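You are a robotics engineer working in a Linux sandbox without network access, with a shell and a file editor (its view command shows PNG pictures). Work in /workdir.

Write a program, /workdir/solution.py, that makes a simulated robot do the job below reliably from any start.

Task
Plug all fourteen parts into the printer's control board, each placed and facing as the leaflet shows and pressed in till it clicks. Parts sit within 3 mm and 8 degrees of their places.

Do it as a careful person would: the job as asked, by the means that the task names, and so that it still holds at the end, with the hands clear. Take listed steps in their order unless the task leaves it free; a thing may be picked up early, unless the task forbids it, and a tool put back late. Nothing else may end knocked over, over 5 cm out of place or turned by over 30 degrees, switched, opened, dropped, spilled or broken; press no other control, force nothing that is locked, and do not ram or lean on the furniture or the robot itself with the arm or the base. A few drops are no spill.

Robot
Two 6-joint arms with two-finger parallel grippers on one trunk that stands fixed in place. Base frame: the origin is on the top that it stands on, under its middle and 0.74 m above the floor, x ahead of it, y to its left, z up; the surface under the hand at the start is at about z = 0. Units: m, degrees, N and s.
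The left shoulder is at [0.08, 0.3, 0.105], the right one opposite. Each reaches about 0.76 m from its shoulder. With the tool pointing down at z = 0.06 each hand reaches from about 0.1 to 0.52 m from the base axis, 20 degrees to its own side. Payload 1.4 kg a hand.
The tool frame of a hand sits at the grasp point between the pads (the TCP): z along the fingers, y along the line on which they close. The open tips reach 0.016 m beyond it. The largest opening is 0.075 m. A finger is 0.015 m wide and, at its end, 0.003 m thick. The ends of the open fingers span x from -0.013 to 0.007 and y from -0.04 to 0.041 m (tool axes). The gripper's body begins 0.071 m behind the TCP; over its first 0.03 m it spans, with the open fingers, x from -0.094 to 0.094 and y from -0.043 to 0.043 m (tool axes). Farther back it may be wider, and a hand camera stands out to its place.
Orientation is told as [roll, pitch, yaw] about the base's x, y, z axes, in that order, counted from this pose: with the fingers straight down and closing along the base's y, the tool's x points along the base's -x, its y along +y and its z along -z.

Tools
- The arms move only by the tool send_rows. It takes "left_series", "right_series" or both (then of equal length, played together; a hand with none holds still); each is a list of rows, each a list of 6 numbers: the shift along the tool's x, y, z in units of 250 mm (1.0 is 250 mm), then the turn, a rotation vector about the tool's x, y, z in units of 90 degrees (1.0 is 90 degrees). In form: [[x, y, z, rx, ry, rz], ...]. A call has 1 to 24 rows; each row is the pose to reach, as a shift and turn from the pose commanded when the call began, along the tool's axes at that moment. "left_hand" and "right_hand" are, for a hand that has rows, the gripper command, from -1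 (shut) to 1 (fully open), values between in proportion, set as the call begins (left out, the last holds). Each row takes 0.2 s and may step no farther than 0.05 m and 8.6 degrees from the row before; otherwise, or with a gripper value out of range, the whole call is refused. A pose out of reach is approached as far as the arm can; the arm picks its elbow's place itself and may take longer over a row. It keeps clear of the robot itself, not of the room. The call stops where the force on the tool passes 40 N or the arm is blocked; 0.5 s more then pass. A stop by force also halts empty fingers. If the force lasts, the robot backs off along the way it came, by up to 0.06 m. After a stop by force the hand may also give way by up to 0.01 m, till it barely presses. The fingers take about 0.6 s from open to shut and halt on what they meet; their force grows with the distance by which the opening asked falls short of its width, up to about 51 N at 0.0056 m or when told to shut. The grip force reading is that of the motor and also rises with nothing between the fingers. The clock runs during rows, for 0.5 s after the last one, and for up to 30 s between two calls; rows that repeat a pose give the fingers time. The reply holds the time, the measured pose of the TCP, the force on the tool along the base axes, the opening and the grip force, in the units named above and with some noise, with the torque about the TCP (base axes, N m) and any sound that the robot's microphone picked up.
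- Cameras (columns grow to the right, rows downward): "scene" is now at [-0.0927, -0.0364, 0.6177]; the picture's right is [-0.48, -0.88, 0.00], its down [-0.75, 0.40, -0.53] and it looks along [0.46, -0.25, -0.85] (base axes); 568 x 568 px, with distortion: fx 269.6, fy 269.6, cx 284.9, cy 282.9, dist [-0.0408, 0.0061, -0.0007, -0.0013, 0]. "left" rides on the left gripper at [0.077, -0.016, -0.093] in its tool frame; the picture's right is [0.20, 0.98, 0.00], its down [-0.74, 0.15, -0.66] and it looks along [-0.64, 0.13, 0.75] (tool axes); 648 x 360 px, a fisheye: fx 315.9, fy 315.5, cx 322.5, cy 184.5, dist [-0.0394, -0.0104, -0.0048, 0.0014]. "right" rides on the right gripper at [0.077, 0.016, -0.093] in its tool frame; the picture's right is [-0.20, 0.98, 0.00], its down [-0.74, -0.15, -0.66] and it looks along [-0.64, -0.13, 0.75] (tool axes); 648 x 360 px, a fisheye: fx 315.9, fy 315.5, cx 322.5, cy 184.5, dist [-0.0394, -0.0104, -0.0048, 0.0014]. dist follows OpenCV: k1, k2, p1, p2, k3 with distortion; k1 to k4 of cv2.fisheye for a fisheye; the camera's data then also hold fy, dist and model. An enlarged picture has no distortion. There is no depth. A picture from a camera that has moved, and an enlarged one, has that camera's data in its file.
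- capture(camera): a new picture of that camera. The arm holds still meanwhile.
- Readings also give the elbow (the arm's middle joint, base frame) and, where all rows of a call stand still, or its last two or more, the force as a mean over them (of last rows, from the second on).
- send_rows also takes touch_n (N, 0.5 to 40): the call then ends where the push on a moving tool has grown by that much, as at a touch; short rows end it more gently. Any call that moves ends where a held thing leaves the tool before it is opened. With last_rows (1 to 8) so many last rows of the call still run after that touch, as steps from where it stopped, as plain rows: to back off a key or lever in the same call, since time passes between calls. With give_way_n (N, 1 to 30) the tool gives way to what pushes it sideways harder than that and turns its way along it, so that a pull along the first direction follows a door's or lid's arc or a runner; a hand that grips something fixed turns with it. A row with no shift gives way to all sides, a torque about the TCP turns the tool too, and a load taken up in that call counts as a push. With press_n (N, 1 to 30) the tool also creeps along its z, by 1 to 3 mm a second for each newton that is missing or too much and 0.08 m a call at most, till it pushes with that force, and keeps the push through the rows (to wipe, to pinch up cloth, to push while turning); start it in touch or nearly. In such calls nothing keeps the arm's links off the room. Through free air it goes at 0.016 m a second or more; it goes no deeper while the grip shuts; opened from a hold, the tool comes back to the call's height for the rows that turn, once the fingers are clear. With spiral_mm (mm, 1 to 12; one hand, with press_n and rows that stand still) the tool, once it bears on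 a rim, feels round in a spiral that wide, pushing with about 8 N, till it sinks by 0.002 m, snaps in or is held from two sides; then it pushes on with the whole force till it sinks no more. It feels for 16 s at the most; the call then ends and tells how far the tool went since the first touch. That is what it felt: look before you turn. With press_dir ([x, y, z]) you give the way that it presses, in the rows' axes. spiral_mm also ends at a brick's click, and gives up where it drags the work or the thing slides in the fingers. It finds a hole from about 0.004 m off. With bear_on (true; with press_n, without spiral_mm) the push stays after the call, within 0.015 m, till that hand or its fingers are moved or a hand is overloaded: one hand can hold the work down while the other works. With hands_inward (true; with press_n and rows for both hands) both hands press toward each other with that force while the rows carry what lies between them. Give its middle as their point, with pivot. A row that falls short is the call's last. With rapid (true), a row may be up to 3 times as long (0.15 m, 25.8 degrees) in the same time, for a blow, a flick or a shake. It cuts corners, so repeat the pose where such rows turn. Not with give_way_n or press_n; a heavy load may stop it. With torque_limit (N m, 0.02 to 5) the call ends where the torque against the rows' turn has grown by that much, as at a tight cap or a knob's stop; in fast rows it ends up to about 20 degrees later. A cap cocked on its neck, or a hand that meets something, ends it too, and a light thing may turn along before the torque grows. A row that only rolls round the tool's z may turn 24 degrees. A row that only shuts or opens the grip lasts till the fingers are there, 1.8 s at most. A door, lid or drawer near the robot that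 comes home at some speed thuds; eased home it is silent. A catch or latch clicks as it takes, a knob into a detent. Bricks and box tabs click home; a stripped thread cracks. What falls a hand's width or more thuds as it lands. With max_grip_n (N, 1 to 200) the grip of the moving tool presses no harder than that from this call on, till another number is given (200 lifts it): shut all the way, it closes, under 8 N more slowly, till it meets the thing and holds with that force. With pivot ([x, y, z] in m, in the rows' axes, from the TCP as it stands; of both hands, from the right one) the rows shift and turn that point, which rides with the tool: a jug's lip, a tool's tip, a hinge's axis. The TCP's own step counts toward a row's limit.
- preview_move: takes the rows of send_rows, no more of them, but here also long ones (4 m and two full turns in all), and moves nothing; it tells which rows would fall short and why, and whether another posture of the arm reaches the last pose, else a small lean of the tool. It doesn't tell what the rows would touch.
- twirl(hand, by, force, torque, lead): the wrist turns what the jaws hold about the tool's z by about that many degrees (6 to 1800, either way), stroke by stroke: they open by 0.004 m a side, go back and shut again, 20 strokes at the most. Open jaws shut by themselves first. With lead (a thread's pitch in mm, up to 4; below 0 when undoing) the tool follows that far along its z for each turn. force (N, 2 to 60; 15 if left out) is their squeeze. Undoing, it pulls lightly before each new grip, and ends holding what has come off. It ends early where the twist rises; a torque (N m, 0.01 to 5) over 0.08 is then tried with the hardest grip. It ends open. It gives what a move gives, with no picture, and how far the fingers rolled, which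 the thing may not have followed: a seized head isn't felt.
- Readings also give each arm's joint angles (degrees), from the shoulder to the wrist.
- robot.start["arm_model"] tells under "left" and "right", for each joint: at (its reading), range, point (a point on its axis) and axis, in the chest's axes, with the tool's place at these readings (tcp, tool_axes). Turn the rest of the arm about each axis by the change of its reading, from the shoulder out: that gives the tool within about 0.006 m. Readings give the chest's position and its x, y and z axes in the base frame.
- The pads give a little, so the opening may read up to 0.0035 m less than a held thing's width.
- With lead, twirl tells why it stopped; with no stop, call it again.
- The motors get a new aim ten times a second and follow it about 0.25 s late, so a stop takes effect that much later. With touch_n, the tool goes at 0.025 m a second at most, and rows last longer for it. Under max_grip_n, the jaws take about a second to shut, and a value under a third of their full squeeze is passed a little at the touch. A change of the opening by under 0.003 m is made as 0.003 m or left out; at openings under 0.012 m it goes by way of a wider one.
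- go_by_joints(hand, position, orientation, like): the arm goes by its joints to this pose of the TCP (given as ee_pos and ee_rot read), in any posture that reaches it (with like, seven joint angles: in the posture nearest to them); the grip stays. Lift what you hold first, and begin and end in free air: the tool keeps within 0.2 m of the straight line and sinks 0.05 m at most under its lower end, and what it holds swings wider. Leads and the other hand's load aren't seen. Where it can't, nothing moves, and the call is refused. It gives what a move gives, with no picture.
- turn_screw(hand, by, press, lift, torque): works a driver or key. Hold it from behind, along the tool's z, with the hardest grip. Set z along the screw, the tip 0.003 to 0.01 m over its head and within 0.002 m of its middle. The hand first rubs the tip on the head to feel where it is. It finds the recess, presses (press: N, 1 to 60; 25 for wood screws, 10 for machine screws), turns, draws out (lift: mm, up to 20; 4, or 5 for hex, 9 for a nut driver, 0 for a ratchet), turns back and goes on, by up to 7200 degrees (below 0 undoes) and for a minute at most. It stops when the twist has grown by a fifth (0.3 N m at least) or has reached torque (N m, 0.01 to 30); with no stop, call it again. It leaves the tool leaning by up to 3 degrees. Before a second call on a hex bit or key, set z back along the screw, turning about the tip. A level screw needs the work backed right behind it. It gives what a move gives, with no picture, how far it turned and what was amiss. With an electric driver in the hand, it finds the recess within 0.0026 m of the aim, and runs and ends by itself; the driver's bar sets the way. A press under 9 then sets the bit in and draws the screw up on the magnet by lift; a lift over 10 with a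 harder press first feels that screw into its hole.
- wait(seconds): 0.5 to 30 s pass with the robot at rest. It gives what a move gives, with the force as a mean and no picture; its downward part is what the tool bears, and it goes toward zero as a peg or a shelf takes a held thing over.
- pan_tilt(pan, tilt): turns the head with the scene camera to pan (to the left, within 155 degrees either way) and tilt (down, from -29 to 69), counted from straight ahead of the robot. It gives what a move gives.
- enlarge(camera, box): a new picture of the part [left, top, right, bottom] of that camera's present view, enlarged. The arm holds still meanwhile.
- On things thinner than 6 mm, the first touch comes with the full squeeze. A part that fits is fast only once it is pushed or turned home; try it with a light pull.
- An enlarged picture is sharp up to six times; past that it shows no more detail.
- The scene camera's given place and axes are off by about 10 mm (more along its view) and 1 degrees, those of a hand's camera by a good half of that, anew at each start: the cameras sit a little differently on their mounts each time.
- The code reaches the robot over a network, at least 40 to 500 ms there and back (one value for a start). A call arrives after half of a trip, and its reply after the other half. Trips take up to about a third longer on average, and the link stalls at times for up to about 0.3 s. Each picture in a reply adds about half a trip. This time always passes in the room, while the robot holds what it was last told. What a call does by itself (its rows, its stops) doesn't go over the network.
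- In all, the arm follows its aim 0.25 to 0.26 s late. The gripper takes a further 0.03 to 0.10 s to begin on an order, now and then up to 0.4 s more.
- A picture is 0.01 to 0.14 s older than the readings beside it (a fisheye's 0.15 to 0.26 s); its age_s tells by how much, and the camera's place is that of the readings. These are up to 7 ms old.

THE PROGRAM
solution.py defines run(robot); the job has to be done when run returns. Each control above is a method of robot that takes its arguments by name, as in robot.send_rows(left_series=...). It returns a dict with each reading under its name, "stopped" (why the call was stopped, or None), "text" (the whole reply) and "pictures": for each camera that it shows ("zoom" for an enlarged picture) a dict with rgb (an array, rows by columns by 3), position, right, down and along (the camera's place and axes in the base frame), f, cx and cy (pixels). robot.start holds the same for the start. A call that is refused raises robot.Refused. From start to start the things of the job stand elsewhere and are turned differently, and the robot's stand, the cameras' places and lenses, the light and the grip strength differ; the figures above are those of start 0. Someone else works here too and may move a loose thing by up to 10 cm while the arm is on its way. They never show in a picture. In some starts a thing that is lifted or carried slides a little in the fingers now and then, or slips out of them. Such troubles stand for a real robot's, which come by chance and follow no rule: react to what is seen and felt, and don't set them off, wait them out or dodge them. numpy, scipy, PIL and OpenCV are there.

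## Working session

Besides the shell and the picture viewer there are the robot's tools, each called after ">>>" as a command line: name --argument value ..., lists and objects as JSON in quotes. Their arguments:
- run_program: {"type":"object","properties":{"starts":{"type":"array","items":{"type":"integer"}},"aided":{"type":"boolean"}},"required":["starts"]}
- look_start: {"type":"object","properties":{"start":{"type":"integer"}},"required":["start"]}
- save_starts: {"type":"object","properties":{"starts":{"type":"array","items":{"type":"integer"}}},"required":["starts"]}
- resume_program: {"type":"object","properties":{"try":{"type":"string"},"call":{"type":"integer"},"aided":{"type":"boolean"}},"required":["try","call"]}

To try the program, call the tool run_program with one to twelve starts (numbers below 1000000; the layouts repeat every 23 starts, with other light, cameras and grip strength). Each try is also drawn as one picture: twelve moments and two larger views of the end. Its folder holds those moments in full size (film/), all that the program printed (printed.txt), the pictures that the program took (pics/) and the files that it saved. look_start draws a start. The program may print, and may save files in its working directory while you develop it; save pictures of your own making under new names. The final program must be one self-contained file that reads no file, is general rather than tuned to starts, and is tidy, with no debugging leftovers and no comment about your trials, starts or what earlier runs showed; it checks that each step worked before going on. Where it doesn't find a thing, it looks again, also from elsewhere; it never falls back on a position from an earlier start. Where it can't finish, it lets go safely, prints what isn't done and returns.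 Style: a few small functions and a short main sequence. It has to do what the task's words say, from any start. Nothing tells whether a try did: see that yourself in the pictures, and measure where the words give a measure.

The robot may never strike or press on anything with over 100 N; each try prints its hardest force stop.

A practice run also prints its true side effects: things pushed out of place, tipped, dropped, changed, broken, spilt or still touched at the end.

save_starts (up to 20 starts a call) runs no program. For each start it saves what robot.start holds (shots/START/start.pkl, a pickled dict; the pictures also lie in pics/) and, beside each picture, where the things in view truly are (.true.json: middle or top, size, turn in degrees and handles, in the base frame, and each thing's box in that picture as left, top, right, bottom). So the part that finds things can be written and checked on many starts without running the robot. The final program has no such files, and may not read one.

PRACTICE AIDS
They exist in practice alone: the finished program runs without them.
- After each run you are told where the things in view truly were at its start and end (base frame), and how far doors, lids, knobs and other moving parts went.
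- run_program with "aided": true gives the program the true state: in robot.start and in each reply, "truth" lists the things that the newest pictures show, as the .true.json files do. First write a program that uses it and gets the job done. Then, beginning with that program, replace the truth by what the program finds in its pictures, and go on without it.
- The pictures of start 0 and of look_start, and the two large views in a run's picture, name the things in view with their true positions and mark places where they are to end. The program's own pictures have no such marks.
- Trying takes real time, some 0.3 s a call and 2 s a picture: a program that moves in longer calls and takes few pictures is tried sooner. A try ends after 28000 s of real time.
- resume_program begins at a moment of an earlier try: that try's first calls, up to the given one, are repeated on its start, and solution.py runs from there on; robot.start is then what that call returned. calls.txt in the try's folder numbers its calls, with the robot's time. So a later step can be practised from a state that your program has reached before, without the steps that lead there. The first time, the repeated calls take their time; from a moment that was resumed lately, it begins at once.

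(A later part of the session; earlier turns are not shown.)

```bash
cd /workdir; cat src/c_room.py src/d_arm.py
```

```text
# ---------------------------------------------------------------- keeping clear

def finger_points():
    """Points on the fingers: x, y, z, and the side to which each goes as the fingers open."""
    points = []
    for level in (15.7, 13, 10, 7, 4, 0, -4, -8, -12, -16, -21, -26, -31, -36, -42, -48, -55):
        _, near, far, inner, outer = (np.interp(-level, -FINGER[:, 0], column) for column in FINGER.T)
        points += [(x, side * y, level, side) for x, y, side in grid((near, -2, far), (inner, outer), (-1, 1))]
        points += [(far, side * (inner + outer) / 2, level, side) for side in (-1, 1)]
    return np.array(points)


HAND = finger_points()
TIPS = np.array([(5.3, 0, 15.7, 1), (-5.6, 0, 15.7, 1)]).T
BODY = np.vstack([grid(np.linspace(-96, 76, 10), np.linspace(-45, 45, 5), (-69,)),
                  *[grid((x,), np.linspace(-45, 45, 5), (z,))
                    for x, z in ((-94, -54), (-105, -64), (93, -78), (110, -100), (118, -130))],
                  grid((-90, -44, 0), (-42, 0, 42), (-100, -135, -170, -205))])
PAD, TIP = np.array([0, 0, 11.0]), np.array([0, 0, 15.7])
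SPOT = np.array([500, 900])


class Room:
    """Height maps of the given things, the leaflets, the trays and the robot's stand."""

    def __init__(self, origin, things):
        solids = [place(T, v) for shape, T in [(STAND, shift(-origin)), *things] for v in shape.corners]
        solids += [block("grey", 200, y, 0, 62, 370, 250)[1] for y in (-620, 620)]
        self.height = np.zeros(2 * SPOT, np.float32)
        self.height[:] = np.maximum(np.arange(2 * SPOT[0]) - SPOT[0] - 212, 0)[:, None] * 1.4
        for v in sorted(solids, key=lambda v: v[:, 2].max()):
            hull = cv2.convexHull(np.rint(v[:, 1::-1] + SPOT[::-1]).astype(np.int32))
            cv2.fillConvexPoly(self.height, hull, float(v[:, 2].max()))
        self.maps = {}

    def under(self, points, margin):
        """The greatest height within a margin of each point; with a margin below 0, the least."""
        if margin not in self.maps:
            grow = cv2.dilate if margin > 0 else cv2.erode
            self.maps[margin] = grow(self.height, np.ones((2 * abs(margin) + 1,) * 2, np.uint8))
        cell = np.clip(np.rint(points[..., :2]).astype(int) + SPOT, 0, 2 * SPOT - 1)
        return self.maps[margin][cell[..., 0], cell[..., 1]]

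    def above(self, poses, points, margin):
        """How far these points stay above everything, at each of the poses."""
        world = points @ poses[..., :3, :3].swapaxes(-1, -2) + poses[..., None, :3, 3]
        return (world[..., 2] - self.under(world, margin)).min(-1)

    def clearance(self, tools, opening, margin):
        points = HAND[:, :3] + np.multiply.outer(np.multiply.outer(opening, HAND[:, 3]), (0, 0.5, 0))
        return np.minimum(self.above(tools, points, margin), self.above(tools, BODY, 15) - 3)

    def free_spots(self, foot):
        """Level places with room round them, and how unhandy each is for an arm that stands there."""
        spots = grid(range(-185, 170, 20), range(-320, 321, 20), [0])
        spots[:, 2] = self.under(spots, 28)
        away = norm(spots - foot[:3, 3], axis=1)
        ok = (spots[:, 2] - self.under(spots, -28) < 0.5) & (away > 180) & (spots[:, 0] > foot[0, 3] + 45)
        return spots[ok], abs(away[ok] - 270) / 8

    def hides(self, eyes, target):
        """Whether anything stands between each eye and the target."""
        rays = target + (eyes - target)[:, None] * np.linspace(0.05, 1, 60)[:, None]
        return (rays[..., 2] < self.under(rays, 1)).any(1)


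# ---------------------------------------------------------------- arms

# Each joint's place on the link before it, its axis, how far it is used, and its dead band.
JOINTS = [((0, 0, 0), 2), ((20, 0, 105), 1), ((0, 0, 264), 1), ((245, 0, 60), 1), ((74, 0, 0), 2), ((0, 0, 0), 0)]
LOW, HIGH = np.radians([(-140, -84, -62, -84.8, -84, -114), (140, 114, 80, 84.8, 84, 114)])
SPARE, INWARD = np.radians([3, 92])
FRICTION = np.radians([0.35, 1.0, -0.9, 0.6, 0.6, 0.55])
STIFFNESS = np.array([80, 80, 80, 10, 10, 10]) * 1000
# Dying shakes, which leave each joint in the middle of its dead band.
SHAKE, SHORT_SHAKE = (np.outer([*np.repeat(np.linspace(1.8, 0.6, n) * (-1) ** np.arange(n), 2), 0, 0], FRICTION)
                      for n in (11, 5))
# How high the hand waits over its goal, and how far it may stray on the way down.
HOVER, STRAY = 35, 5
FLANGE = pose(spin(1, 90), (166.3, 0, -44))
# How large the errors may be of the foot, the joints' zeros, their sag and the camera's mount.
DOUBTS = np.r_[[30, 30, 8], np.repeat([1.5, 2], [3, 6]) * DEGREE, np.array([0.01, 0.5, 0.5, 1, 1, 1]) * DEGREE,
               np.repeat([4, 0.6 * DEGREE], 3)]
LOOKS = np.array([pose(spin(2, yaw) @ spin(1, lean) @ spin(0, roll) @ DOWN)
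                  for yaw, lean, roll in grid(range(0, 360, 15), range(-40, 31, 10), range(-40, 41, 20))])


class Hitch(Exception):
    """A step didn't work, so look again."""


def links(q):
    T, frames = np.eye(4), []
    for (at, axis), a in zip(JOINTS, np.moveaxis(q, -1, 0)):
        M, i, j = np.zeros(np.shape(a) + (4, 4)) + shift(at), (axis + 1) % 3, (axis + 2) % 3
        M[..., i, i], M[..., j, j], M[..., j, i], M[..., i, j] = np.cos(a), np.cos(a), np.sin(a), -np.sin(a)
        T = T @ M
        frames.append(T)
    return frames


def forward(q):
    return links(q)[-1] @ FLANGE


def backward(T):
    """The joint angles for each pose of the tool; where it is too far, the arm is stretched."""
    W = np.moveaxis(T @ inv(FLANGE), (-2, -1), (0, 1))
    q1 = np.arctan2(W[1, 3], W[0, 3])
    out, side = np.cos(q1) * W[0] + np.sin(q1) * W[1], np.cos(q1) * W[1] - np.sin(q1) * W[0]
    pitch = np.arctan2(-W[2, 0], out[0])
    x, z = out[3] - 20 - 74 * np.cos(pitch), W[2, 3] - 105 + 74 * np.sin(pitch)
    span, upper, fore = np.hypot(x, z), 264, np.hypot(245, 60)
    elbow = np.arccos(np.clip((span ** 2 - upper ** 2 - fore ** 2) / (2 * upper * fore), -1, 1))
    q2 = np.arctan2(x, z) - np.arctan2(fore * np.sin(elbow), upper + fore * np.cos(elbow))
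    q3 = elbow - np.arctan2(245, 60)
    return np.stack([q1, q2, q3, pitch - q2 - q3, np.arcsin(side[0]), np.arctan2(-side[2], side[1])], -1)


def slack(q, errors):
    """How far each joint truly is from its reading: its zero, and its sag under the hand's weight."""
    frames = links(q)
    weight = (frames[-1] @ FLANGE @ [-40, 0, -100, 1])[..., :3]
    levers = [np.cross(T[..., :3, axis], weight - T[..., :3, 3])[..., 2] for T, (_, axis) in zip(frames, JOINTS)]
    return errors[6:12] - errors[12:18] * np.stack(levers, -1) / 100


def raised(q, degrees):
    """The posture with the forearm lifted, the hand's slope kept as far as the wrist allows."""
    lift = degrees * DEGREE
    elbow = np.clip(q[2] + 50 * DEGREE, 0, lift)
    return q + [0, (elbow - lift) / 2, -elbow, np.clip(HIGH[3] - SPARE - q[3], 0, (lift + elbow) / 2), 0, 0]


def lifted(tools, height):
    """The poses moved up, along the pads."""
    moved, y = tools.copy(), tools[..., :3, 1]
    moved[..., :3, 3] += height * unit(UP - y * y[..., 2:])
    return moved


def steps(postures):
    """The postures of the rows that lead through the given ones."""
    if np.isnan(postures).any():
        raise Hitch("out of reach")
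    rows = []
    for a, b in zip(postures, postures[1:]):
        fine = np.linspace(a, b, 21)
        T = forward(fine)
        size = max(max(norm(A[:3, 3] - B[:3, 3]) / 40, angle(A, B) / 7.5) for A, B in zip(T, T[1:]))
        rows += list(np.linspace(a, b, int(size * 20) + 2)[1:])
    return np.array(rows)


def clicks_in(reply):
    """How many more latches were heard to take than to let go."""
    heard = "".join(line for line in reply["text"].splitlines() if line.startswith("heard"))
    return heard.count("snap") + heard.count("click") - heard.count("pop")


class Arm:
    """One arm, with a model of how its readings differ from where it truly is."""

    def __init__(self, robot, side, origin):
        self.robot, self.side = robot, side
        self.base = shift((60, 300 if side == "left" else -300, 0))
        self.foot, self.errors = shift(-origin) @ self.base, np.zeros(len(DOUBTS))
        self.sightings, self.touches = [], []
        self.note(robot.start)
        self.aim, self.load, self.clicks = self.q, np.zeros((1, 3)), 0
        self.gains = white_balance(robot.start["pictures"][side]["rgb"])
        self.wide = Picture(robot.start["pictures"][side], 1)
        self.mount = inv(self.base @ forward(self.q)) @ self.wide.told

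    def note(self, reply):
        roll, pitch, yaw = reply[self.side + "_ee_rot"]
        T = pose(spin(2, yaw) @ spin(1, pitch) @ spin(0, roll) @ DOWN, np.array(reply[self.side + "_ee_pos"]) * 1000)
        self.q, self.opening = backward(inv(self.base) @ T), reply[self.side + "_opening"] * 1000
        return reply

    def tool(self, q=None, errors=None):
        """Where the tool truly is at these readings."""
        q, errors = self.q if q is None else q, self.errors if errors is None else errors
        return self.foot @ nudge(errors[:6]) @ forward(q + slack(q, errors))

    def lens(self, errors=None):
        """The camera's pose on the tool."""
        return nudge((self.errors if errors is None else errors)[18:]) @ self.mount

    def solve(self, T, spare=3 * SPARE):
        """The readings that put the tool at each pose, NaN where they are too far out of the joints' ranges."""
        q = backward(inv(self.foot @ nudge(self.errors[:6])) @ T)
        q = q - slack(q - slack(q, self.errors), self.errors)
        ok = ((q > LOW - spare) & (q < HIGH + spare)).all(-1) & (q[..., 0] * -np.sign(self.base[1, 3]) < INWARD + spare)
        return np.where(ok[..., None], q, np.nan)

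    def leaning(self, T, point, forces):
        """How far beyond its place each joint has to aim for a point on the tool at T to push with each force."""
        q = self.solve(T)
        frames = [self.foot @ nudge(self.errors[:6]) @ link for link in links(q + slack(q, self.errors))]
        levers = [np.cross(F[:3, axis], place(T, point) - F[:3, 3]) for F, (_, axis) in zip(frames, JOINTS)]
        return forces @ np.transpose(levers) / STIFFNESS

    def picture(self, things, *ball):
        """A picture of the hand's camera, enlarged to a ball if its centre and radius are given."""
        if not ball:
            data = self.robot.capture(camera=self.side)["pictures"][self.side]
        else:
            self.wide.camera = self.tool() @ self.lens()
            data = self.robot.enlarge(camera=self.side, box=self.wide.box(*ball))["pictures"]["zoom"]
        picture = Picture(data, self.gains)
        self.q = backward(inv(self.base) @ picture.told @ inv(self.mount))
        picture.camera = self.tool() @ self.lens()
        picture.things = [(fingers(round(self.opening)), self.tool()), *things]
        return picture

    def sight(self, camera, information):
        """Learn from a picture in which the bench showed where the camera was."""
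        spread = np.linalg.inv(information / 10 + np.eye(6) / 1e4) + np.diag(np.repeat([0.3, 0.1 * DEGREE], 3) ** 2)
        self.sightings.append((self.q, inv(camera), np.linalg.inv(np.linalg.cholesky(spread))))
        self.refit()

    def refit(self):
        """Fit the model to where the camera was seen to be, and to the heights at which the fingertips touched."""
        postures, seen, weights = map(np.array, zip(*self.sightings))

        def misfit(x):
            errors = x * DOUBTS
            misses = [offset(T, BENCH.centre) for T in self.tool(postures, errors) @ self.lens(errors) @ seen]
            gaps = [(place(self.tool(q, errors), TIP)[2] - height) / 0.3 for q, height in self.touches]
            return np.r_[np.einsum("ijk,ik->ij", weights, misses).ravel(), gaps, x]

        self.errors = least_squares(misfit, self.errors / DOUBTS, loss="soft_l1", f_scale=2, max_nfev=20).x * DOUBTS

    def call(self, tool, postures, **options):
        """Hand postures to one of the robot's tools as rows, whose turns run on past half a circle."""
        rows = [np.zeros(6)]
        for row in map(offset, inv(forward(self.aim)) @ forward(postures)):
            full_circle = np.r_[0, 0, 0, 2 * np.pi * unit(row[3:])]
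            rows.append(min(row, row - full_circle, key=lambda row: norm((row - rows[-1])[3:])))
        try:
            return tool(**{self.side + "_series": (rows[1:] / np.repeat([250, np.pi / 2], 3)).tolist()}, **options)
        except self.robot.Refused as refusal:
            raise Hitch(refusal) from refusal

    def detour(self, goal):
        """A way to a posture on which the arm swings and rolls with the hand high up, far from the robot itself."""
        high = [np.r_[q[0], np.radians([-10, 10, 78, 0]), q[5]] for q in (self.aim, goal)]
        return steps([self.aim, raised(self.aim, 6), *high, raised(goal, 6), goal])

    def last_bar(self, way, *beyond):
        """How far along a way, with postures beyond it, the robot itself would last stand in the way; 0 for nowhere."""
        postures = np.clip([*way[np.linspace(0, len(way) - 1, 19).astype(int)], *beyond], LOW, HIGH)
        text = self.call(self.robot.preview_move, postures)["text"]
        barred = re.search(r"(\d+) \(row \d+: the arm would meet", text)
        return int(barred[1]) / 19 if barred else 0

    def is_free(self, *postures):
        """Whether the arm, with the fingers as they are, can come to the first posture and go on through the others."""
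        return self.last_bar(self.detour(postures[0]), *postures[1:]) < 0.5

    def can_visit(self, tool, *onward):
        """Whether the tool can come down to a pose, with room to stray, and go on from there."""
        astray = [shift((STRAY * a, STRAY * b, 0)) @ tool for a, b in CORNERS]
        return self.is_free(*self.solve(np.array([lifted(tool, HOVER), *astray, *onward])))

    def is_cramped(self, T):
        """Whether a part lies too near the arm's foot to be gripped or looked at."""
        return norm(T[:3, 3] - self.foot[:3, 3]) < 120

    def send(self, postures, opening=None):
        """Lead the arm through the postures."""
        rows, options = steps([self.aim, *np.clip(postures, LOW - SPARE, HIGH + SPARE)]), {}
        if opening is not None:
            options[self.side + "_hand"] = float(np.clip(opening / 37.5 - 1, -1, 1))
        for k in range(0, len(rows), 24):
            reply = self.note(self.call(self.robot.send_rows, rows[k:k + 24], **options))
            self.aim, self.clicks = rows[k:k + 24][-1], self.clicks + clicks_in(reply)
            if reply["stopped"]:
                self.aim = self.q
                raise Hitch(reply["stopped"])

    def fingers_to(self, opening):
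        self.send([self.aim], opening)

    def miss(self, T):
        return place(self.tool(), PAD) - place(T, PAD)

    def glide(self, T, pace=5):
        """Go straight to a pose, each joint aiming ahead by its dead band."""
        start = self.tool(self.aim)
        move = offset(inv(start) @ T)
        shares = np.linspace(0, 1, int(max(norm(move[:3]) / pace, norm(move[3:]) / DEGREE / 3)) + 2)[1:]
        path = self.solve(np.array([start @ nudge(move * share) for share in [*shares, 1, 1, 1]]))
        self.send([*path + np.clip(6 * (path[-1] - self.aim), -abs(FRICTION), abs(FRICTION)), path[-1]])

    def reach(self, T):
        """Go down to a pose in two stages; the second makes up for what friction left missing in the first."""
        self.glide(lifted(T, 12))
        self.aim = self.q
        self.glide(T)

    def settle(self, T, within):
        """Come to rest at a nearby pose in free air."""
        for trust in (1, 0.6, 0.5, 0.5):
            self.send(self.solve(T) + SHAKE)
            self.aim = self.aim + trust * (self.q - self.aim)
            if norm(self.miss(T) * [1, 1, 0.4]) < within:
                break

    def dip(self, T):
        """Settle over a pose and sink through it by the shoulder alone, so that friction can't lead the hand aside."""
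        q, shoulder = self.solve(T), np.eye(6)[1]
        per_mm = shoulder / (norm(place(forward(q), PAD)[:2]) - JOINTS[1][0][0])
        self.glide(self.tool(q - 5.5 * per_mm))
        self.settle(self.tool(q - 5.5 * per_mm), 0.6)
        self.send(self.aim + shoulder * FRICTION + np.outer((0, 2, 4, 6, 8, 8), per_mm))

    def way(self, room, goal):
        """The way to a posture, lifted as far as is needed to keep the hand and its load clear."""
        def cost(way):
            tools = self.tool(way)
            clear = np.minimum(room.clearance(tools, 75, 15), room.above(tools, self.load, 15))
            return len(way) + np.clip(20 - clear, 0, 50).sum()

        arches = [[raised(self.aim, lift)] * 2 + [raised(goal, lift)] * 2 for lift in (3, 6, 10, 15, 22, 30)]
        ways = [*[steps([self.aim, *arch, goal]) for arch in ([], *arches)], self.detour(goal)]
        for way in sorted(ways, key=cost):
            if self.last_bar(way) < (0.9 if way is ways[-1] else 0.1):
                return way
        raise Hitch("the robot itself is in the way")

    def travel(self, room, goal, opening=None, shake=SHORT_SHAKE):
        """Go to a posture, and shake the joints free of friction there."""
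        for _ in range(2):
            self.send([*self.way(room, goal), goal, *goal + shake], opening)
            self.aim = self.q
            if abs(self.q - goal).max() < 5 * DEGREE:
                return
        raise Hitch("the arm fell short")

    def views(self, room, target, away):
        """The postures from which the camera sees a point that far beyond the hand, and the ways to the camera."""
        tools = shift(target) @ LOOKS @ shift((0, 0, -away))
        q, eyes = self.solve(tools, 0), (tools @ self.lens())[:, :3, 3]
        ok = np.nonzero(np.isfinite(q[:, 0]))[0]
        ok = ok[(room.clearance(tools[ok], 75, 8) > 10) & ~room.hides(eyes[ok], target)]
        return q[ok], unit(eyes[ok] - target)
```

```bash
cd /workdir; cat src/e_plan.py; cat dev/hooks.py; cat dev/p10.py; cat dev/tr.sh
```

```text
# ---------------------------------------------------------------- planning

# How far the fingers are open when they shove a part.
RAKE = 8
# With the elbow folded farther than this, the hand comes too near the shoulder.
FOLDED = 63.5 * DEGREE
# The orientations in which a part can rest, with their costs: in a holder, upright, lying, on its head.
FACES = [*[(0, np.eye(3))] * 2, *[(200, spin(axis, a)) for axis in (0, 1) for a in (-90, 90)], (1000, spin(0, 180))]
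HOLDER, UPRIGHT = 0, 1
Move = namedtuple("Move", "tool hold width opening goal goes_in plugs")


@cache
def grasps(kind):
    """All ways to hold a part: the tool's pose in the part's frame, the width, a cost and the number of its slope."""
    found, offsets = [], grid(range(-9, 4, 3), np.arange(5, 16 + kind.radius))
    for axis, y in enumerate(np.eye(3)):
        ticks = [np.arange(-size / 2 + 0.4, size / 2, 1.2) for size in kind.size]
        cells = grid(*ticks[:axis], [0], *ticks[axis + 1:])
        off = abs(cells[:, None] + kind.centre - kind.body.mean(1)) * (1 - y)
        within = (off <= np.maximum(kind.body[:, 1] - kind.body[:, 0], 1.3) / 2).all(2)
        ends = [np.where(within, s * kind.body[:, k, axis], -99).max(1) for k, s in enumerate((-1, 1))]
        for side, slope in product((0, 1), range(0, 360, 5)):
            z, closing = spin(axis, slope) @ ([1, 0, 0] if axis == 2 else -UP), y * (-1) ** side
            R = np.stack([np.cross(closing, z), closing, z], 1)
            x, deep = np.moveaxis(cells @ R[:, ::2] + offsets[:, None], -1, 0)
            inset = np.minimum(np.minimum(15.7 - deep, 5.3 - x), 0.75 * (x + 5.6) + 0.66 * (15.7 - deep))
            outer, near = np.array([[np.where(inset > -gap, end, -99).max(1) for end in ends] for gap in (1.8, 3.5)])
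            pads = [(inset > 0) & (deep > 0) & (end > most[:, None] - 0.8) for end, most in zip(ends, outer)]
            area = 1.44 * np.minimum(pads[0].sum(1), pads[1].sum(1))
            for k in np.nonzero((area > 17) & (np.where(pads[0], inset, 0).max(1) > 1.8) & (outer[0] > -99))[0]:
                at = kind.centre * (1 - y) + y * (outer[1][k] - outer[0][k]) / 2 - R[:, ::2] @ offsets[k]
                middles = [cells[pad[k]].mean(0) for pad in pads]
                cost = (600 / min(area[k], 90) + 2 * (near - outer)[:, k].sum()
                        + norm(sum(middles) * [2, 2, 0.5]) / 2 + 2 * norm(middles[0] - middles[1]))
                found.append((pose(R, at), outer[0][k] + outer[1][k], cost, (2 * axis + side) * 72 + slope // 5))
    return [np.array(column) for column in zip(*found)]


def cheapest(costs, groups, count):
    """The numbers of the cheapest few of each group, the cheapest first."""
    order = np.argsort(costs)
    return order[np.tril(groups[order] == groups[order, None]).sum(1) <= count]


def reaches(arm, tools):
    q = arm.solve(tools, 0)
    return np.isfinite(q + arm.solve(lifted(tools, HOVER), 0))[..., 0] & (q[..., 2] < FOLDED)


def strain(arm, tools):
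    """A cost for a bent wrist and a tightly folded elbow, infinite out of reach."""
    q = arm.solve(tools)
    fold = np.maximum((q[..., 2] - FOLDED) / DEGREE + 8, 0)
    return np.where(reaches(arm, tools), abs(q) @ [0, 0, 0, 3, 3, 3] + 7 * fold, np.inf)


def handiest(arm, tools, costs=0):
    """The cheapest and least straining of the poses that the tool can visit."""
    costs = costs + strain(arm, tools)
    for k in np.argsort(costs):
        if np.isfinite(costs[k]) and arm.can_visit(tools[k]):
            return tools[k]
    raise Hitch("out of reach")


def repeats(tools, tried):
    """How often each pose of the tool, or one much like it, has been tried."""
    return sum((angle(tools, T) < 25) & (norm(tools[..., :3, 3] - T[:3, 3], axis=-1) < 25) for T in tried)


def resting(kind, face):
    """The part's pose as it rests on a face, with its middle over the origin."""
    T = pose(FACES[face][1]) @ shift(-kind.centre)
    return shift(-UP * place(T, kind.points)[:, 2].min()) @ T


class Planner:
    """Finds moves for a part at the pose T, among the things in the room. It shuns the grasps already tried."""

    def __init__(self, arm, room, kind, T, seat, tried):
        self.arm, self.room, self.kind, self.T, self.seat, self.tried = arm, room, kind, T, seat, tried
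        self.holds, self.widths, costs, self.slopes = grasps(kind)
        edgewise, by_faces = (kind is CARD) & (self.widths > 10), (kind is TERMINAL) & (self.widths < 16)
        self.costs, self.places = costs + 1000 * edgewise + 40 * by_faces, {}

    def picks(self, tools):
        """Which of the grasps can be made with the tool at these poses: numbers, costs, tools and openings."""
        skew = np.arccos(np.clip(((self.T @ self.holds) * tools)[:, :3, 1].sum(1), -1, 1)) / DEGREE
        k = np.nonzero(tools[:, 2, 2] < -0.7)[0]
        k = k[reaches(self.arm, tools[k])]
        shut = self.room.clearance(tools[k], self.widths[k], 1)
        k, shut = k[shut > 0.3], shut[shut > 0.3]
        extra, openings = np.full(len(k), np.inf), np.zeros(len(k))
        for gap, margin, cost in ((7, 5, 0), (4.5, 2, 8), (2.5, 1, 20)):
            opening = np.maximum(self.widths[k] + 2 * gap + skew[k] * self.kind.radius / 50, 13)
            j = np.nonzero(np.isinf(extra))[0]
            j = j[self.room.clearance(tools[k[j]], opening[j], margin) > 0.3]
            extra[j], openings[j] = cost + skew[k[j]] / 2, opening[j]
        over_rim = self.room.clearance(tools[k], openings, 1) > shut + 1.5
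        extra += 15 * over_rim * np.maximum(4 - shut, 0) + 60 * (1 + tools[k, 2, 2])
        extra += 110 * repeats(tools[k], self.tried)
        ok = np.isfinite(extra)
        return k[ok], (self.costs[k] + extra)[ok], tools[k[ok]], openings[ok]

    def best_goal(self, k, goals, costs, margin, play=0):
        """The cheapest of the goals to which grasp k can take the part, but for some play in height; or None."""
        tools = shift(play * UP) @ goals @ self.holds[k]
        costs = costs + strain(self.arm, tools)
        j = np.argsort(costs)[:min(np.isfinite(costs).sum(), 200)]
        for opening in (self.widths[k] + 2 * margin + 5, self.widths[k]):
            j = j[self.room.clearance(tools[j], opening, margin) > 0.5]
        return next((goals[i] for i in j[:12] if self.arm.can_visit(tools[i])), None)

    def plug_in(self, k, costs):
        """The cheapest way to plug the part in with one of the grasps k: cost, which, goal, whether it goes in."""
        j = np.nonzero(self.holds[k, 2, 2] < -0.98)[0]
        holds, widths, ways = self.holds[k[j]], self.widths[k[j]], []
        for seat in self.seat @ self.kind.turns if len(j) else ():
            tools = seat @ holds
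            clear = np.minimum(*[self.room.clearance(tools, widths + gaps, 1) for gaps in (0, 7)])
            total = (costs[j] + 3000 * (1 + holds[:, 2, 2]) + strain(self.arm, tools) + angle(seat, self.T) / 30
                     + np.where(clear < 0, np.inf, 15 * np.maximum(4.5 - clear, 0)))
            ways += [(total[i], i, seat) for i in cheapest(total, self.slopes[k[j]] // 72, 1) if total[i] < np.inf]
        for cost, i, seat in sorted(ways, key=lambda way: way[0]):
            if self.arm.can_visit(seat @ holds[i]):
                return cost, j[i], seat, True
        return np.inf, None, None, False

    def tilts(self, k, costs, face):
        """The ways to set the part on a face, as (cost, which grasp, face, tilt); a little tilt rights itself."""
        (price, R), kind, holds = FACES[face], self.kind, self.holds[k]
        held, sizes = face == HOLDER, abs(R) @ kind.size
        topples = 90 if held else np.degrees(np.arctan2(sizes[:2].min(), sizes[2]))
        price, most = price + 25 * max(22 - topples, 0), min(5 * int(topples / 9), 45 if face > UPRIGHT else 10)
        for axis, tilt in product(R[:2], range(-most, most + 1, 5)):
            lean = nudge(np.r_[0, 0, 0, axis * tilt * DEGREE], UP * kind.depth / 2)
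            lean = shift(R[2] * ((kind.points @ R[2]).min() - (place(lean, kind.points) @ R[2]).min())) @ lean
            rows = (resting(kind, face) @ lean @ holds)[:, 2]
            ok = (abs(holds[:, :3, 1] @ axis) > 0.9) & (rows[:, 2] < -0.7) & (rows @ TIPS > 5 * held).all(1)
            for j in np.nonzero(ok)[0][cheapest(costs[ok], self.slopes[k[ok]], 3)]:
                yield costs[j] + price + tilt ** 2 / 8 + 60 * (1 + rows[j, 2]), j, face, lean

    def set_down(self, k, costs, faces):
        """Likewise, the cheapest way to set the part on one of the faces."""
        faces = [face for face in faces if face != HOLDER or self.kind in HOLDERS]
        options = [option for face in faces for option in self.tilts(k, costs, face)]
        for cost, j, face, lean in sorted(options, key=lambda option: option[0]):
            held = face == HOLDER
            if face not in self.places:
                self.places[face] = self.holders() if held else self.free_places(face)
            poses, prices = self.places[face]
            goal = self.best_goal(k[j], poses @ lean, prices, *((1, 2.5) if held else (5, 0)))
            if goal is not None:
                return cost, j, goal, held
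        return np.inf, None, None, False

    def onward(self, face):
        """The best grasps of the part as it rests on a face, with the cost of what they lead to."""
        rows = (resting(self.kind, face) @ self.holds)[:, 2]
        k = np.nonzero((abs(rows[:, 1]) < 0.05) & (rows[:, 2] < -0.76) & (rows @ TIPS > 0.5).all(1))[0]
        costs = self.costs + 300 * (1 + self.holds[:, 2, 2])
        for best in k[cheapest(costs[k], self.slopes[k], 1)[:4]]:
            alike = k[self.slopes[k] == self.slopes[best]]
            cost, j, goal, _ = (self.plug_in(alike, costs[alike]) if face == UPRIGHT else
                                self.set_down(alike, costs[alike], (HOLDER, UPRIGHT)))
            yield (best, costs[best] + 300) if goal is None else (alike[j], cost)

    def holders(self):
        """The part's poses in the empty holders, with costs."""
        poses = np.array([pose(spin(2, yaw), slot) for slot in HOLDERS[self.kind] for yaw in (-90, 90)])
        poses = poses[self.room.under(poses[:, :3, 3], 14) < 20]
        return poses, norm(poses[:, :3, 3] - self.arm.foot[:3, 3], axis=1) / 20

    def free_places(self, face):
        """The part's poses on a face in free, level places from which it can be taken on, with costs."""
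        room = self.room
        spots, costs = room.free_spots(self.arm.foot)
        costs += norm(spots - self.T[:3, 3], axis=1) / 40
        costs += 15 * sum(norm(spots - T[:3, 3], axis=1) < 50 for T in self.tried)
        turned = np.array([pose(spin(2, yaw)) for yaw in range(0, 360, 15)]) @ resting(self.kind, face)
        poses = np.vstack([shift(spot) @ turned for spot in spots])
        onward = [np.where(room.clearance(poses @ self.holds[k], self.widths[k] + 14, 6) > 0, cost, np.inf)
                  + strain(self.arm, poses @ self.holds[k]) for k, cost in self.onward(face)]
        costs = np.repeat(costs, len(turned)) + np.min(onward, 0)
        return poses[np.isfinite(costs)], costs[np.isfinite(costs)]

    def attempts(self):
        """The tool's poses for all grasps: square to the part, then ever more askew, so that the fingers turn it."""
        tools, pivot = self.T @ self.holds, place(self.T, UP * self.kind.depth / 2)
        righted = nudge(np.r_[0, 0, 0, np.cross(self.T[:3, 2], UP)], pivot) @ tools
        yield [righted] * int(self.T[2, 2] > 0.96) or [tools]
        for rolls, yaws in (((-10, 0, 10), (-20, 0, 20)), ((-22, 22), (-35, -15, 0, 15, 35))):
            yield [tools @ nudge(np.radians([0, 0, 0, roll, 0, yaw]), PAD) for roll, yaw in product(rolls, yaws)]

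    def best_move(self, k, costs, tools, openings):
        """Into the socket, else upright, else to a handier place, with one of these picks; or None."""
        for _ in range(5):
            best = plug = self.plug_in(k, costs)
            if plug[0] > 300:
                best = min(plug, self.set_down(k, costs + 150, range(len(FACES))), key=lambda way: way[0])
            _, j, goal, goes_in = best
            if goal is None:
                break
            if self.arm.can_visit(tools[j]):
                return Move(tools[j], self.holds[k[j]], self.widths[k[j]], openings[j], goal, goes_in, best is plug)
            costs[angle(tools, tools[j]) < 15] = np.inf
        return None

    def next_move(self):
        """The best move; None if the fingers can't get at the part."""
        picks = (map(np.concatenate, zip(*map(self.picks, attempt))) for attempt in self.attempts())
        return next(filter(None, (self.best_move(*some) for some in picks)), None)


def shoves(arm, room, kind, T):
    """The ways to push a part to a handier place, the best first: the tool's pose behind it, and the shift."""
    points, centre, ways = place(T, kind.points), place(T, kind.centre), []
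    spots, costs = room.free_spots(arm.foot)
    rakes = LOOKS @ shift(-TIP)
    rakes[:, 2, 3] += abs(rakes[:, 2, :2]) @ (5.6, 2.8 + RAKE / 2) + np.ptp(points[:, 2]) / 6
    for yaw, length in product(range(0, 360, 15), (50, 90, 140)):
        ahead = spin(2, yaw)[:, 0]
        path = np.array([shift(far * ahead) for far in np.linspace(0, length, 12)])
        gaps = room.above(path, points, 0)
        if gaps.min() > gaps[0] - 1:
            behind = (points - centre) @ np.transpose([ahead, UP])
            tools = shift(centre + (behind.min(0) - (11, 0)) @ [ahead, UP]) @ rakes[abs(rakes[:, :3, 0] @ ahead) > 0.7]
            tools = tools[reaches(arm, tools) & reaches(arm, path[-1] @ tools)]
            cost = min(costs + norm(spots - place(path[-1], centre), axis=1) / 4)
            ways += [(cost + 30 * (1 + tool[2, 2]), tool, path[-1])
                     for tool in tools[room.clearance(path[:, None] @ tools, RAKE, 1).min(0) > 0]]
    return [way[1:] for way in sorted(ways, key=lambda way: way[0])]

# ================= dev hooks
import time, pickle, re, base64, zlib, copy
np.set_printoptions(precision=1, suppress=True, linewidth=200)
DEV = dict(calls=0, t=0, n=0, log=[], t0=time.time(), job=None, file=open('trace.txt', 'a'), hitches=[], moves=0)
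def say(*a): print('[%d %ds]' % (DEV['calls'], DEV['t']), *a, flush=True, file=DEV['file'])
def show6(T, about=np.zeros(3)): return offset(T, about) / UNITS
def draw(p, things, size=420, gamma=.75):
    scale = size / p.size[0]
    im = cv2.resize((255 * np.clip(p.rgb[..., ::-1] / 255, 0, 1) ** gamma).astype(np.uint8), None, fx=scale, fy=scale, interpolation=cv2.INTER_AREA)
    for shape, T in things:
        for u, v in (p.project(place(T, shape.points[outline(p, shape, T)[0]])) + .5) * scale - .5:
            cv2.circle(im, (int(u * 16), int(v * 16)), 10, (0, 0, 255) if shape not in KINDS else (0, 255, 255), -1, cv2.LINE_AA, 4)
    return im
def keep(tag, p, things, size=420):
    im = draw(p, things, size); cv2.putText(im, f'{p.call} {tag}', (4, 16), 0, .55, (255, 255, 255), 2); cv2.imwrite(f'v{p.call:04d}_{tag.split()[0]}.jpg', im)
KL = list(dict.fromkeys(k for k, _ in STEPS))
def pack(p): return dict(call=p.call, camera=p.camera0, things=[(KL.index(s) if s in KL else {BENCH: -1, GROUND: -3, CASE: -4}.get(s, -2), T) for s, T in p.things], opening=p.opening, gains=p.gains)
class Spy:
    def __init__(s, robot): s.robot = robot; s.start = robot.start; s.Refused = robot.Refused
    def __getattr__(s, name):
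        def call(**kw):
            r = getattr(s.robot, name)(**kw); DEV['calls'] += 1; DEV['t'] = r.get('time', DEV['t']); DEV['reply'] = r
            odd = [l for l in r.get('text', '').split('\n') if l and not re.match(r'(left|right|chest|head|time|stops so far)', l)]
            if name == 'send_rows' and odd: say('   text:', odd)
            if name == 'preview_move': DEV['calls'] -= 0; DEV['previews'] = DEV.get('previews', 0) + 1
            if r.get('truth') is not None: DEV['truth'] = r['truth']
            return r
        return call
def wrap(owner, name):
    def deco(f):
        old = owner[name] if isinstance(owner, dict) else getattr(owner, name)
        new = lambda *a, **k: f(old, *a, **k)
        owner.__setitem__(name, new) if isinstance(owner, dict) else setattr(owner, name, new)
    return deco
G_ = globals()
@wrap(Hitch, '__init__')
def _(old, h, *a):
    old(h, *a); say('HITCH', *a); DEV['hitches'].append('%d:%s' % (DEV['calls'], str(a[0]).replace('the ', '')[:18]))
@wrap(Picture, '__init__')
def _(old, p, data, gains, *a):
    old(p, data, gains, *a); p.call = DEV['calls']; p.gains = gains; p.opening = 75
@wrap(Arm, 'picture')
def _(old, arm, *a):
    p = old(arm, *a); p.camera0 = p.camera; p.opening = arm.opening; DEV.setdefault('pics', []).append(p); DEV['pics'] = DEV['pics'][-4:]; return p
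@wrap(Job, 'head_picture')
def _(old, job, *a):
    p = old(job, *a); p.camera0 = p.camera; DEV['job'] = job; return p
@wrap(G_, 'calibrate')
def _(old, job):
    arm = job.arm; old(job); m = np.array([show6(arm.tool(q) @ arm.lens() @ s, BENCH.centre) for q, s, _ in arm.sightings])
    say('calibrated', arm.side, len(m), 'rms', np.sqrt((m ** 2).mean(0)).round(2).tolist(), 'origin', job.origin, 'mount', arm.errors[18:] / UNITS)
@wrap(G_, 'touch_down')
def _(old, job):
    arm = job.arm; e = arm.errors; old(job); m = np.array([show6(arm.tool(q) @ arm.lens() @ s, BENCH.centre) for q, s, _ in arm.sightings])
    say('touched', [np.array([place(arm.tool(q, x), TIP)[2] - z for x in (e, arm.errors)]) for q, z in arm.touches], 'rms', np.sqrt((m ** 2).mean(0)).round(2).tolist(), 'mount', arm.errors[18:] / UNITS)
@wrap(G_, 'fit')
def _(old, pictures, shape, *a):
    r = old(pictures, shape, *a); DEV['fits'] = DEV.get('fits', [])[-8:] + [(shape, *r)]; return r
@wrap(G_, 'find_case')
def _(old, job, wide, tiles):
    old(job, wide, tiles); say('case', show6(job.case)[[0, 1, 5]], 'head', show6(DEV['fits'][-3][1]), 'matches', [round(float(f[3]), 2) for f in DEV['fits'][-3:]])
@wrap(G_, 'gather')
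def _(old, job, pictures, regions, kinds):
    t = time.time(); parts = old(job, pictures, regions, kinds)
    say('gather %.0fs' % (time.time() - t), ' '.join(f'{k.name.split()[0][:4]}{place(T, k.centre)[:2].round().astype(int).tolist()}'.replace(' ', '') for k, T in parts))
    for p in pictures: keep('survey', p, [(CASE, job.case)] + parts, 568); p.camera0 = p.camera
    DEV['log'].append(dict(what='gather', pictures=[pack(p) for p in pictures], origin=job.origin, parts=[(KL.index(k), T) for k, T in parts]))
    return parts
@wrap(G_, 'best_poses')
def _(old, pictures, kind, poses):
    DEV['best'] = old(pictures, kind, poses); return DEV['best']
@wrap(G_, 'rate_flips')
def _(old, *a):
    r = old(*a); DEV['flips'] = DEV.get('flips', 0) + r; return r
@wrap(G_, 'look')
def _(old, job, kind, guess):
    DEV['best'] = None; DEV['pics'] = []; DEV['flips'] = np.zeros(4); T = None
    try: T = old(job, kind, guess); return T
    finally:
        if DEV['best']:
            o, a, B = DEV['best'][0]; T = B if T is None else T; c = place(T, kind.centre); f = np.sort(DEV['flips'])
            say('look', kind.name, 'odds', round(o), 'per %.1f' % (o / (a + 1)), 'at', c, 'moved', c - place(guess, kind.centre), 'up', T[2, :3].round(2).tolist(), 'turned %.0f' % angle(T, guess), 'rested', c - place(B, kind.centre), *(['lead %.0f in %d' % (f[-1] - f[-2], len(DEV['pics']))] if f.any() else []))
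            for p in DEV['pics']: keep('look ' + kind.name, p, [(kind, T)], 320)
            DEV['log'].append(dict(what='look', pictures=[pack(p) for p in DEV['pics']], kind=KL.index(kind), guess=guess, T=T))
def lean_of(X): return round(np.degrees(np.arccos(min(1, -X[2, 2]))))
@wrap(Planner, 'next_move')
def _(old, P):
    t = time.time(); m = old(P); DEV['moves'] += 1
    if m is None: return say('plan NONE')
    say('plan %.0fs' % (time.time() - t), P.arm.side, 'PLUG' if m.plugs else 'UP' if m.goal[2, 2] > .9 else 'LAY', 'xyz'[abs(m.hold[:3, 1]).argmax()], 'lean', lean_of(m.tool), lean_of(m.goal @ m.hold), 'pad', place(m.hold, PAD), 'width %.1f open %.1f' % (m.width, m.opening), 'to', m.goal[:3, 3], 'q', np.degrees(P.arm.solve(m.tool)).round())
    return m
@wrap(Arm, 'glide')
def _(old, arm, T, *a):
    old(arm, T, *a); DEV['miss'] = arm.miss(T); DEV['target'] = T
@wrap(Arm, 'reach')
def _(old, arm, T):
    old(arm, T); DEV['miss'] = arm.miss(T)
@wrap(Arm, 'fingers_to')
def _(old, arm, opening):
    m = DEV.get('miss'); before = arm.tool(); old(arm, opening)
    say('   fingers', round(opening), '->', round(arm.opening, 1), 'miss', m, 'shift', place(arm.tool(), PAD) - place(before, PAD), 'F', DEV['reply'][arm.side + '_ft_force'])
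@wrap(Arm, 'settle')
def _(old, arm, T, within):
    c = DEV['calls']; old(arm, T, within); say('   settled in', DEV['calls'] - c, arm.miss(T))
@wrap(Arm, 'dip')
def _(old, arm, T):
    try: old(arm, T)
    finally: say('   dip miss', arm.miss(T))
@wrap(G_, 'in_hand')
def _(old, p, tool, kind, hold):
    T = None
    try: T = old(p, tool, kind, hold); return T
    finally:
        S = tool @ inv(hold) if T is None else T; o, a = rate([p], kind, S); DEV['held'] = S
        say('   in hand', show6(inv(tool) @ S @ hold, PAD), 'odds %.0f per %.1f' % (o, o / (a + 1)))
        DEV['log'].append(dict(what='hand', pictures=[pack(p)], kind=KL.index(kind), tool=tool, hold=hold, T=S))
@wrap(G_, 'aim')
def _(old, job, kind, move, seat):
    was = job.case if move.plugs else np.eye(4); DEV['fits'] = []
    try: return old(job, kind, move, seat)
    finally:
        fits = [f for f in DEV['fits'] if f[0] in (CASE, GROUND)]
        if fits:
            shape, seen, _, match = max(fits, key=lambda f: f[3]); p = DEV['pics'][-1]; DEV['log'][-1].update(goal=was @ seat, was=was, seen=seen)
            say('   board', show6(seen @ inv(was), (was @ seat)[:3, 3]), *['%.2f' % f[3] for f in fits], 'case', show6(job.case)[[0, 1, 5]])
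            keep('hand ' + kind.name, p, [(kind, DEV['held']), (shape, seen)], 640)
@wrap(G_, 'wiggle')
def _(old, arm, tool, point, sway):
    before = arm.miss(tool)
    try: old(arm, tool, point, sway)
    finally: say('   wiggle', sway, before, '->', arm.miss(tool), 'turn', show6(arm.tool() @ inv(tool))[3:])
@wrap(Arm, 'send')
def _(old, arm, *a):
    try: old(arm, *a)
    finally:
        if DEV.get('press') is not None: DEV['zs'].append(arm.miss(DEV['press'])); DEV['Fs'].append(DEV['reply'][arm.side + '_ft_force'][2])
@wrap(G_, 'press')
def _(old, arm, tool, point):
    DEV.update(press=tool, zs=[arm.miss(tool)], Fs=[]); c = arm.clicks; r = None
    try: r = old(arm, tool, point); return r
    finally:
        DEV['press'] = None; z = np.array(DEV['zs'])
        say('   press', 'TOP' if point is TIP else 'held', 'z', z[:, 2], 'xy', z[0, :2], z[-2, :2], 'F %.0f' % max(DEV['Fs'], default=0), 'open %.1f' % arm.opening, 'clicks', arm.clicks - c, r)
        DEV.setdefault('marks', []).append(('T' if point is TIP else '') + ('+' if arm.clicks > c else '-'))
def freeze(job):
    d = {k: v for k, v in vars(job).items() if k != 'robot'}
    for n in ('arm', 'idle'):
        a = d[n]; d[n] = {k: v for k, v in vars(a).items() if k != 'robot'}; d[n]['wide'] = {k: v for k, v in vars(a.wide).items() if k != 'rgb'}
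    for n in ('loose', 'seated'): d[n] = [(KL.index(k), T) for k, T in d[n]]
    return base64.b85encode(zlib.compress(pickle.dumps((d, DEV['calls'])))).decode()
def thaw(text, robot):
    d, DEV['calls'] = pickle.loads(zlib.decompress(base64.b85decode(text))); job = Job.__new__(Job)
    for n in ('arm', 'idle'):
        a = d[n]; arm = Arm.__new__(Arm); w = Picture.__new__(Picture); vars(w).update(a['wide']); vars(arm).update(a, robot=robot, wide=w); d[n] = arm
    for n in ('loose', 'seated'): d[n] = [(KL[k], T) for k, T in d[n]]
    vars(job).update(d, robot=robot); return job
@wrap(G_, 'install')
def _(old, job, kind, seat):
    say('=====', kind.name, len(job.seated) + 1); open(f's{DEV["calls"]}.state', 'w').write(freeze(job))
    DEV['marks'] = []; n, m = len(DEV['hitches']), DEV['moves']; r = old(job, kind, seat)
    DEV.setdefault('brief', []).append(f'{kind.name.split()[0][:4]}{DEV["moves"] - m}' + ''.join(DEV['marks']) + ('' if r else ' FAILED') + ('(' + ';'.join(DEV['hitches'][n:][:4]) + ')' if DEV['hitches'][n:] else ''))
    pickle.dump(DEV['log'], open('log.pkl', 'wb')); return r
def dump(): pickle.dump(DEV['log'], open('log.pkl', 'wb')); print(' '.join(DEV.get('brief', [])), '| sim %.0f real %.0f s' % (DEV['t'], time.time() - DEV['t0']))
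@wrap(G_, 'run')
def _(old, robot):
    try: old(Spy(robot))
    finally: dump()

@wrap(G_, 'work_on')
def _(old, job, kind, seat):
    if DEV['t'] > 6000 or sum("can't get" in h for h in DEV['hitches']) > 5: return False
    return old(job, kind, seat)
@wrap(G_, 'find')
def _(old, job, *a):
    return None if sum("can't get" in h for h in DEV['hitches']) > 5 else old(job, *a)
@wrap(G_, 'shove')
def _(old, job, kind, T, tool, way):
    say('shove', kind.name, place(T, kind.centre), 'by', way[:3, 3], 'q', np.degrees(job.arm.solve(tool)).round()); DEV['marks'].append('S'); old(job, kind, T, tool, way); say('   shoved, miss', DEV['miss'])
@wrap(G_, 'shows')
def _(old, job, kind, T):
    DEV['pics'] = []; DEV['flips'] = np.zeros(4); r = old(job, kind, T); say('shows', kind.name, r, DEV['flips'].round())
    for p in DEV['pics']: keep('shows ' + kind.name, p, [(kind, T)], 320)
    return r
@wrap(Arm, 'last_bar')
def _(old, arm, *q):
    r = old(arm, *q); text = DEV['reply']['text']
    if 'fall short' in text and DEV['calls'] > DEV.get('quiet', 0): say('   not free' if r else '   short', np.degrees(arm.q).round(), np.degrees(np.vstack(q)[-1]).round(), re.sub(r'\(1 is at the shoulder\)|the |would ', '', text[27:200])[:130])
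    if 'fall short' in text: DEV['quiet'] = DEV['calls'] + 1
    return r
@wrap(Arm, 'travel')
def _(old, arm, room, goal, *a):
    start = arm.q; DEV['ways'] = []
    try:
        old(arm, room, goal, *a)
        if len(DEV['ways']) > 1: say('   travel twice', np.degrees(start).round(), 'to', np.degrees(goal).round(), 'by', DEV['ways'][1])
    except Hitch: say('   travel', np.degrees(start).round(), 'to', np.degrees(goal).round(), 'got', np.degrees(arm.q).round()); raise
@wrap(Arm, 'way')
def _(old, arm, *a):
    DEV.setdefault('ways', []).append(np.degrees(arm.q).round()); return old(arm, *a)
from runlog import *
import base64,zlib
def state(f):
    d,_=pickle.loads(zlib.decompress(base64.b85decode(open(f).read())));arm=Arm.__new__(Arm);vars(arm).update(d['arm'])
    return d,arm
if __name__=='__main__':
  for name,call in (('023_start15',177),('023_start1',71),('023_start1',381),('023_start1',399)):
    r=Run(name);d,arm=state(sorted(glob.glob(r.dir+'/s*.state'))[-1 if name=='023_start1' else 0]);o=d['origin']
    e=[e for e in r.log if e['what']=='look' and e['pictures'][-1]['call']==call][0]
    loose=[(KL[k],T) for k,T in d['loose'] if KL[k] is not TERMINAL];room=Room(o,[(GROUND,np.eye(4)),(CASE,d['case'])]+loose)
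    m=Planner(arm,room,TERMINAL,e['T'],d['case']@STEPS[10][1],[]).next_move()
    for t in (m.tool,m.goal@m.hold):
        print(name,call,(t[:3,3]-arm.foot[:3,3]).round(),np.degrees(arm.solve(t)).round(),np.degrees(arm.solve(lifted(t,35))).round(),room.clearance(t,30,1))
#!/bin/bash
# tr.sh RUN FROM TO [pattern]
awk -v a=$2 -v b=$3 '{n=substr($1,2)+0; if(n>=a&&n<=b) print}' /workdir/runs/$1/trace.txt | grep -E "${4:-.}" | sed -E 's/^\[([0-9]+) [0-9]+s\] */\1 /; s/\[ +/[/g; s/ +/ /g; s/ \]/]/g; s/(-?)0\.( |\])/0\2/g' | cut -c1-${W:-150}
```

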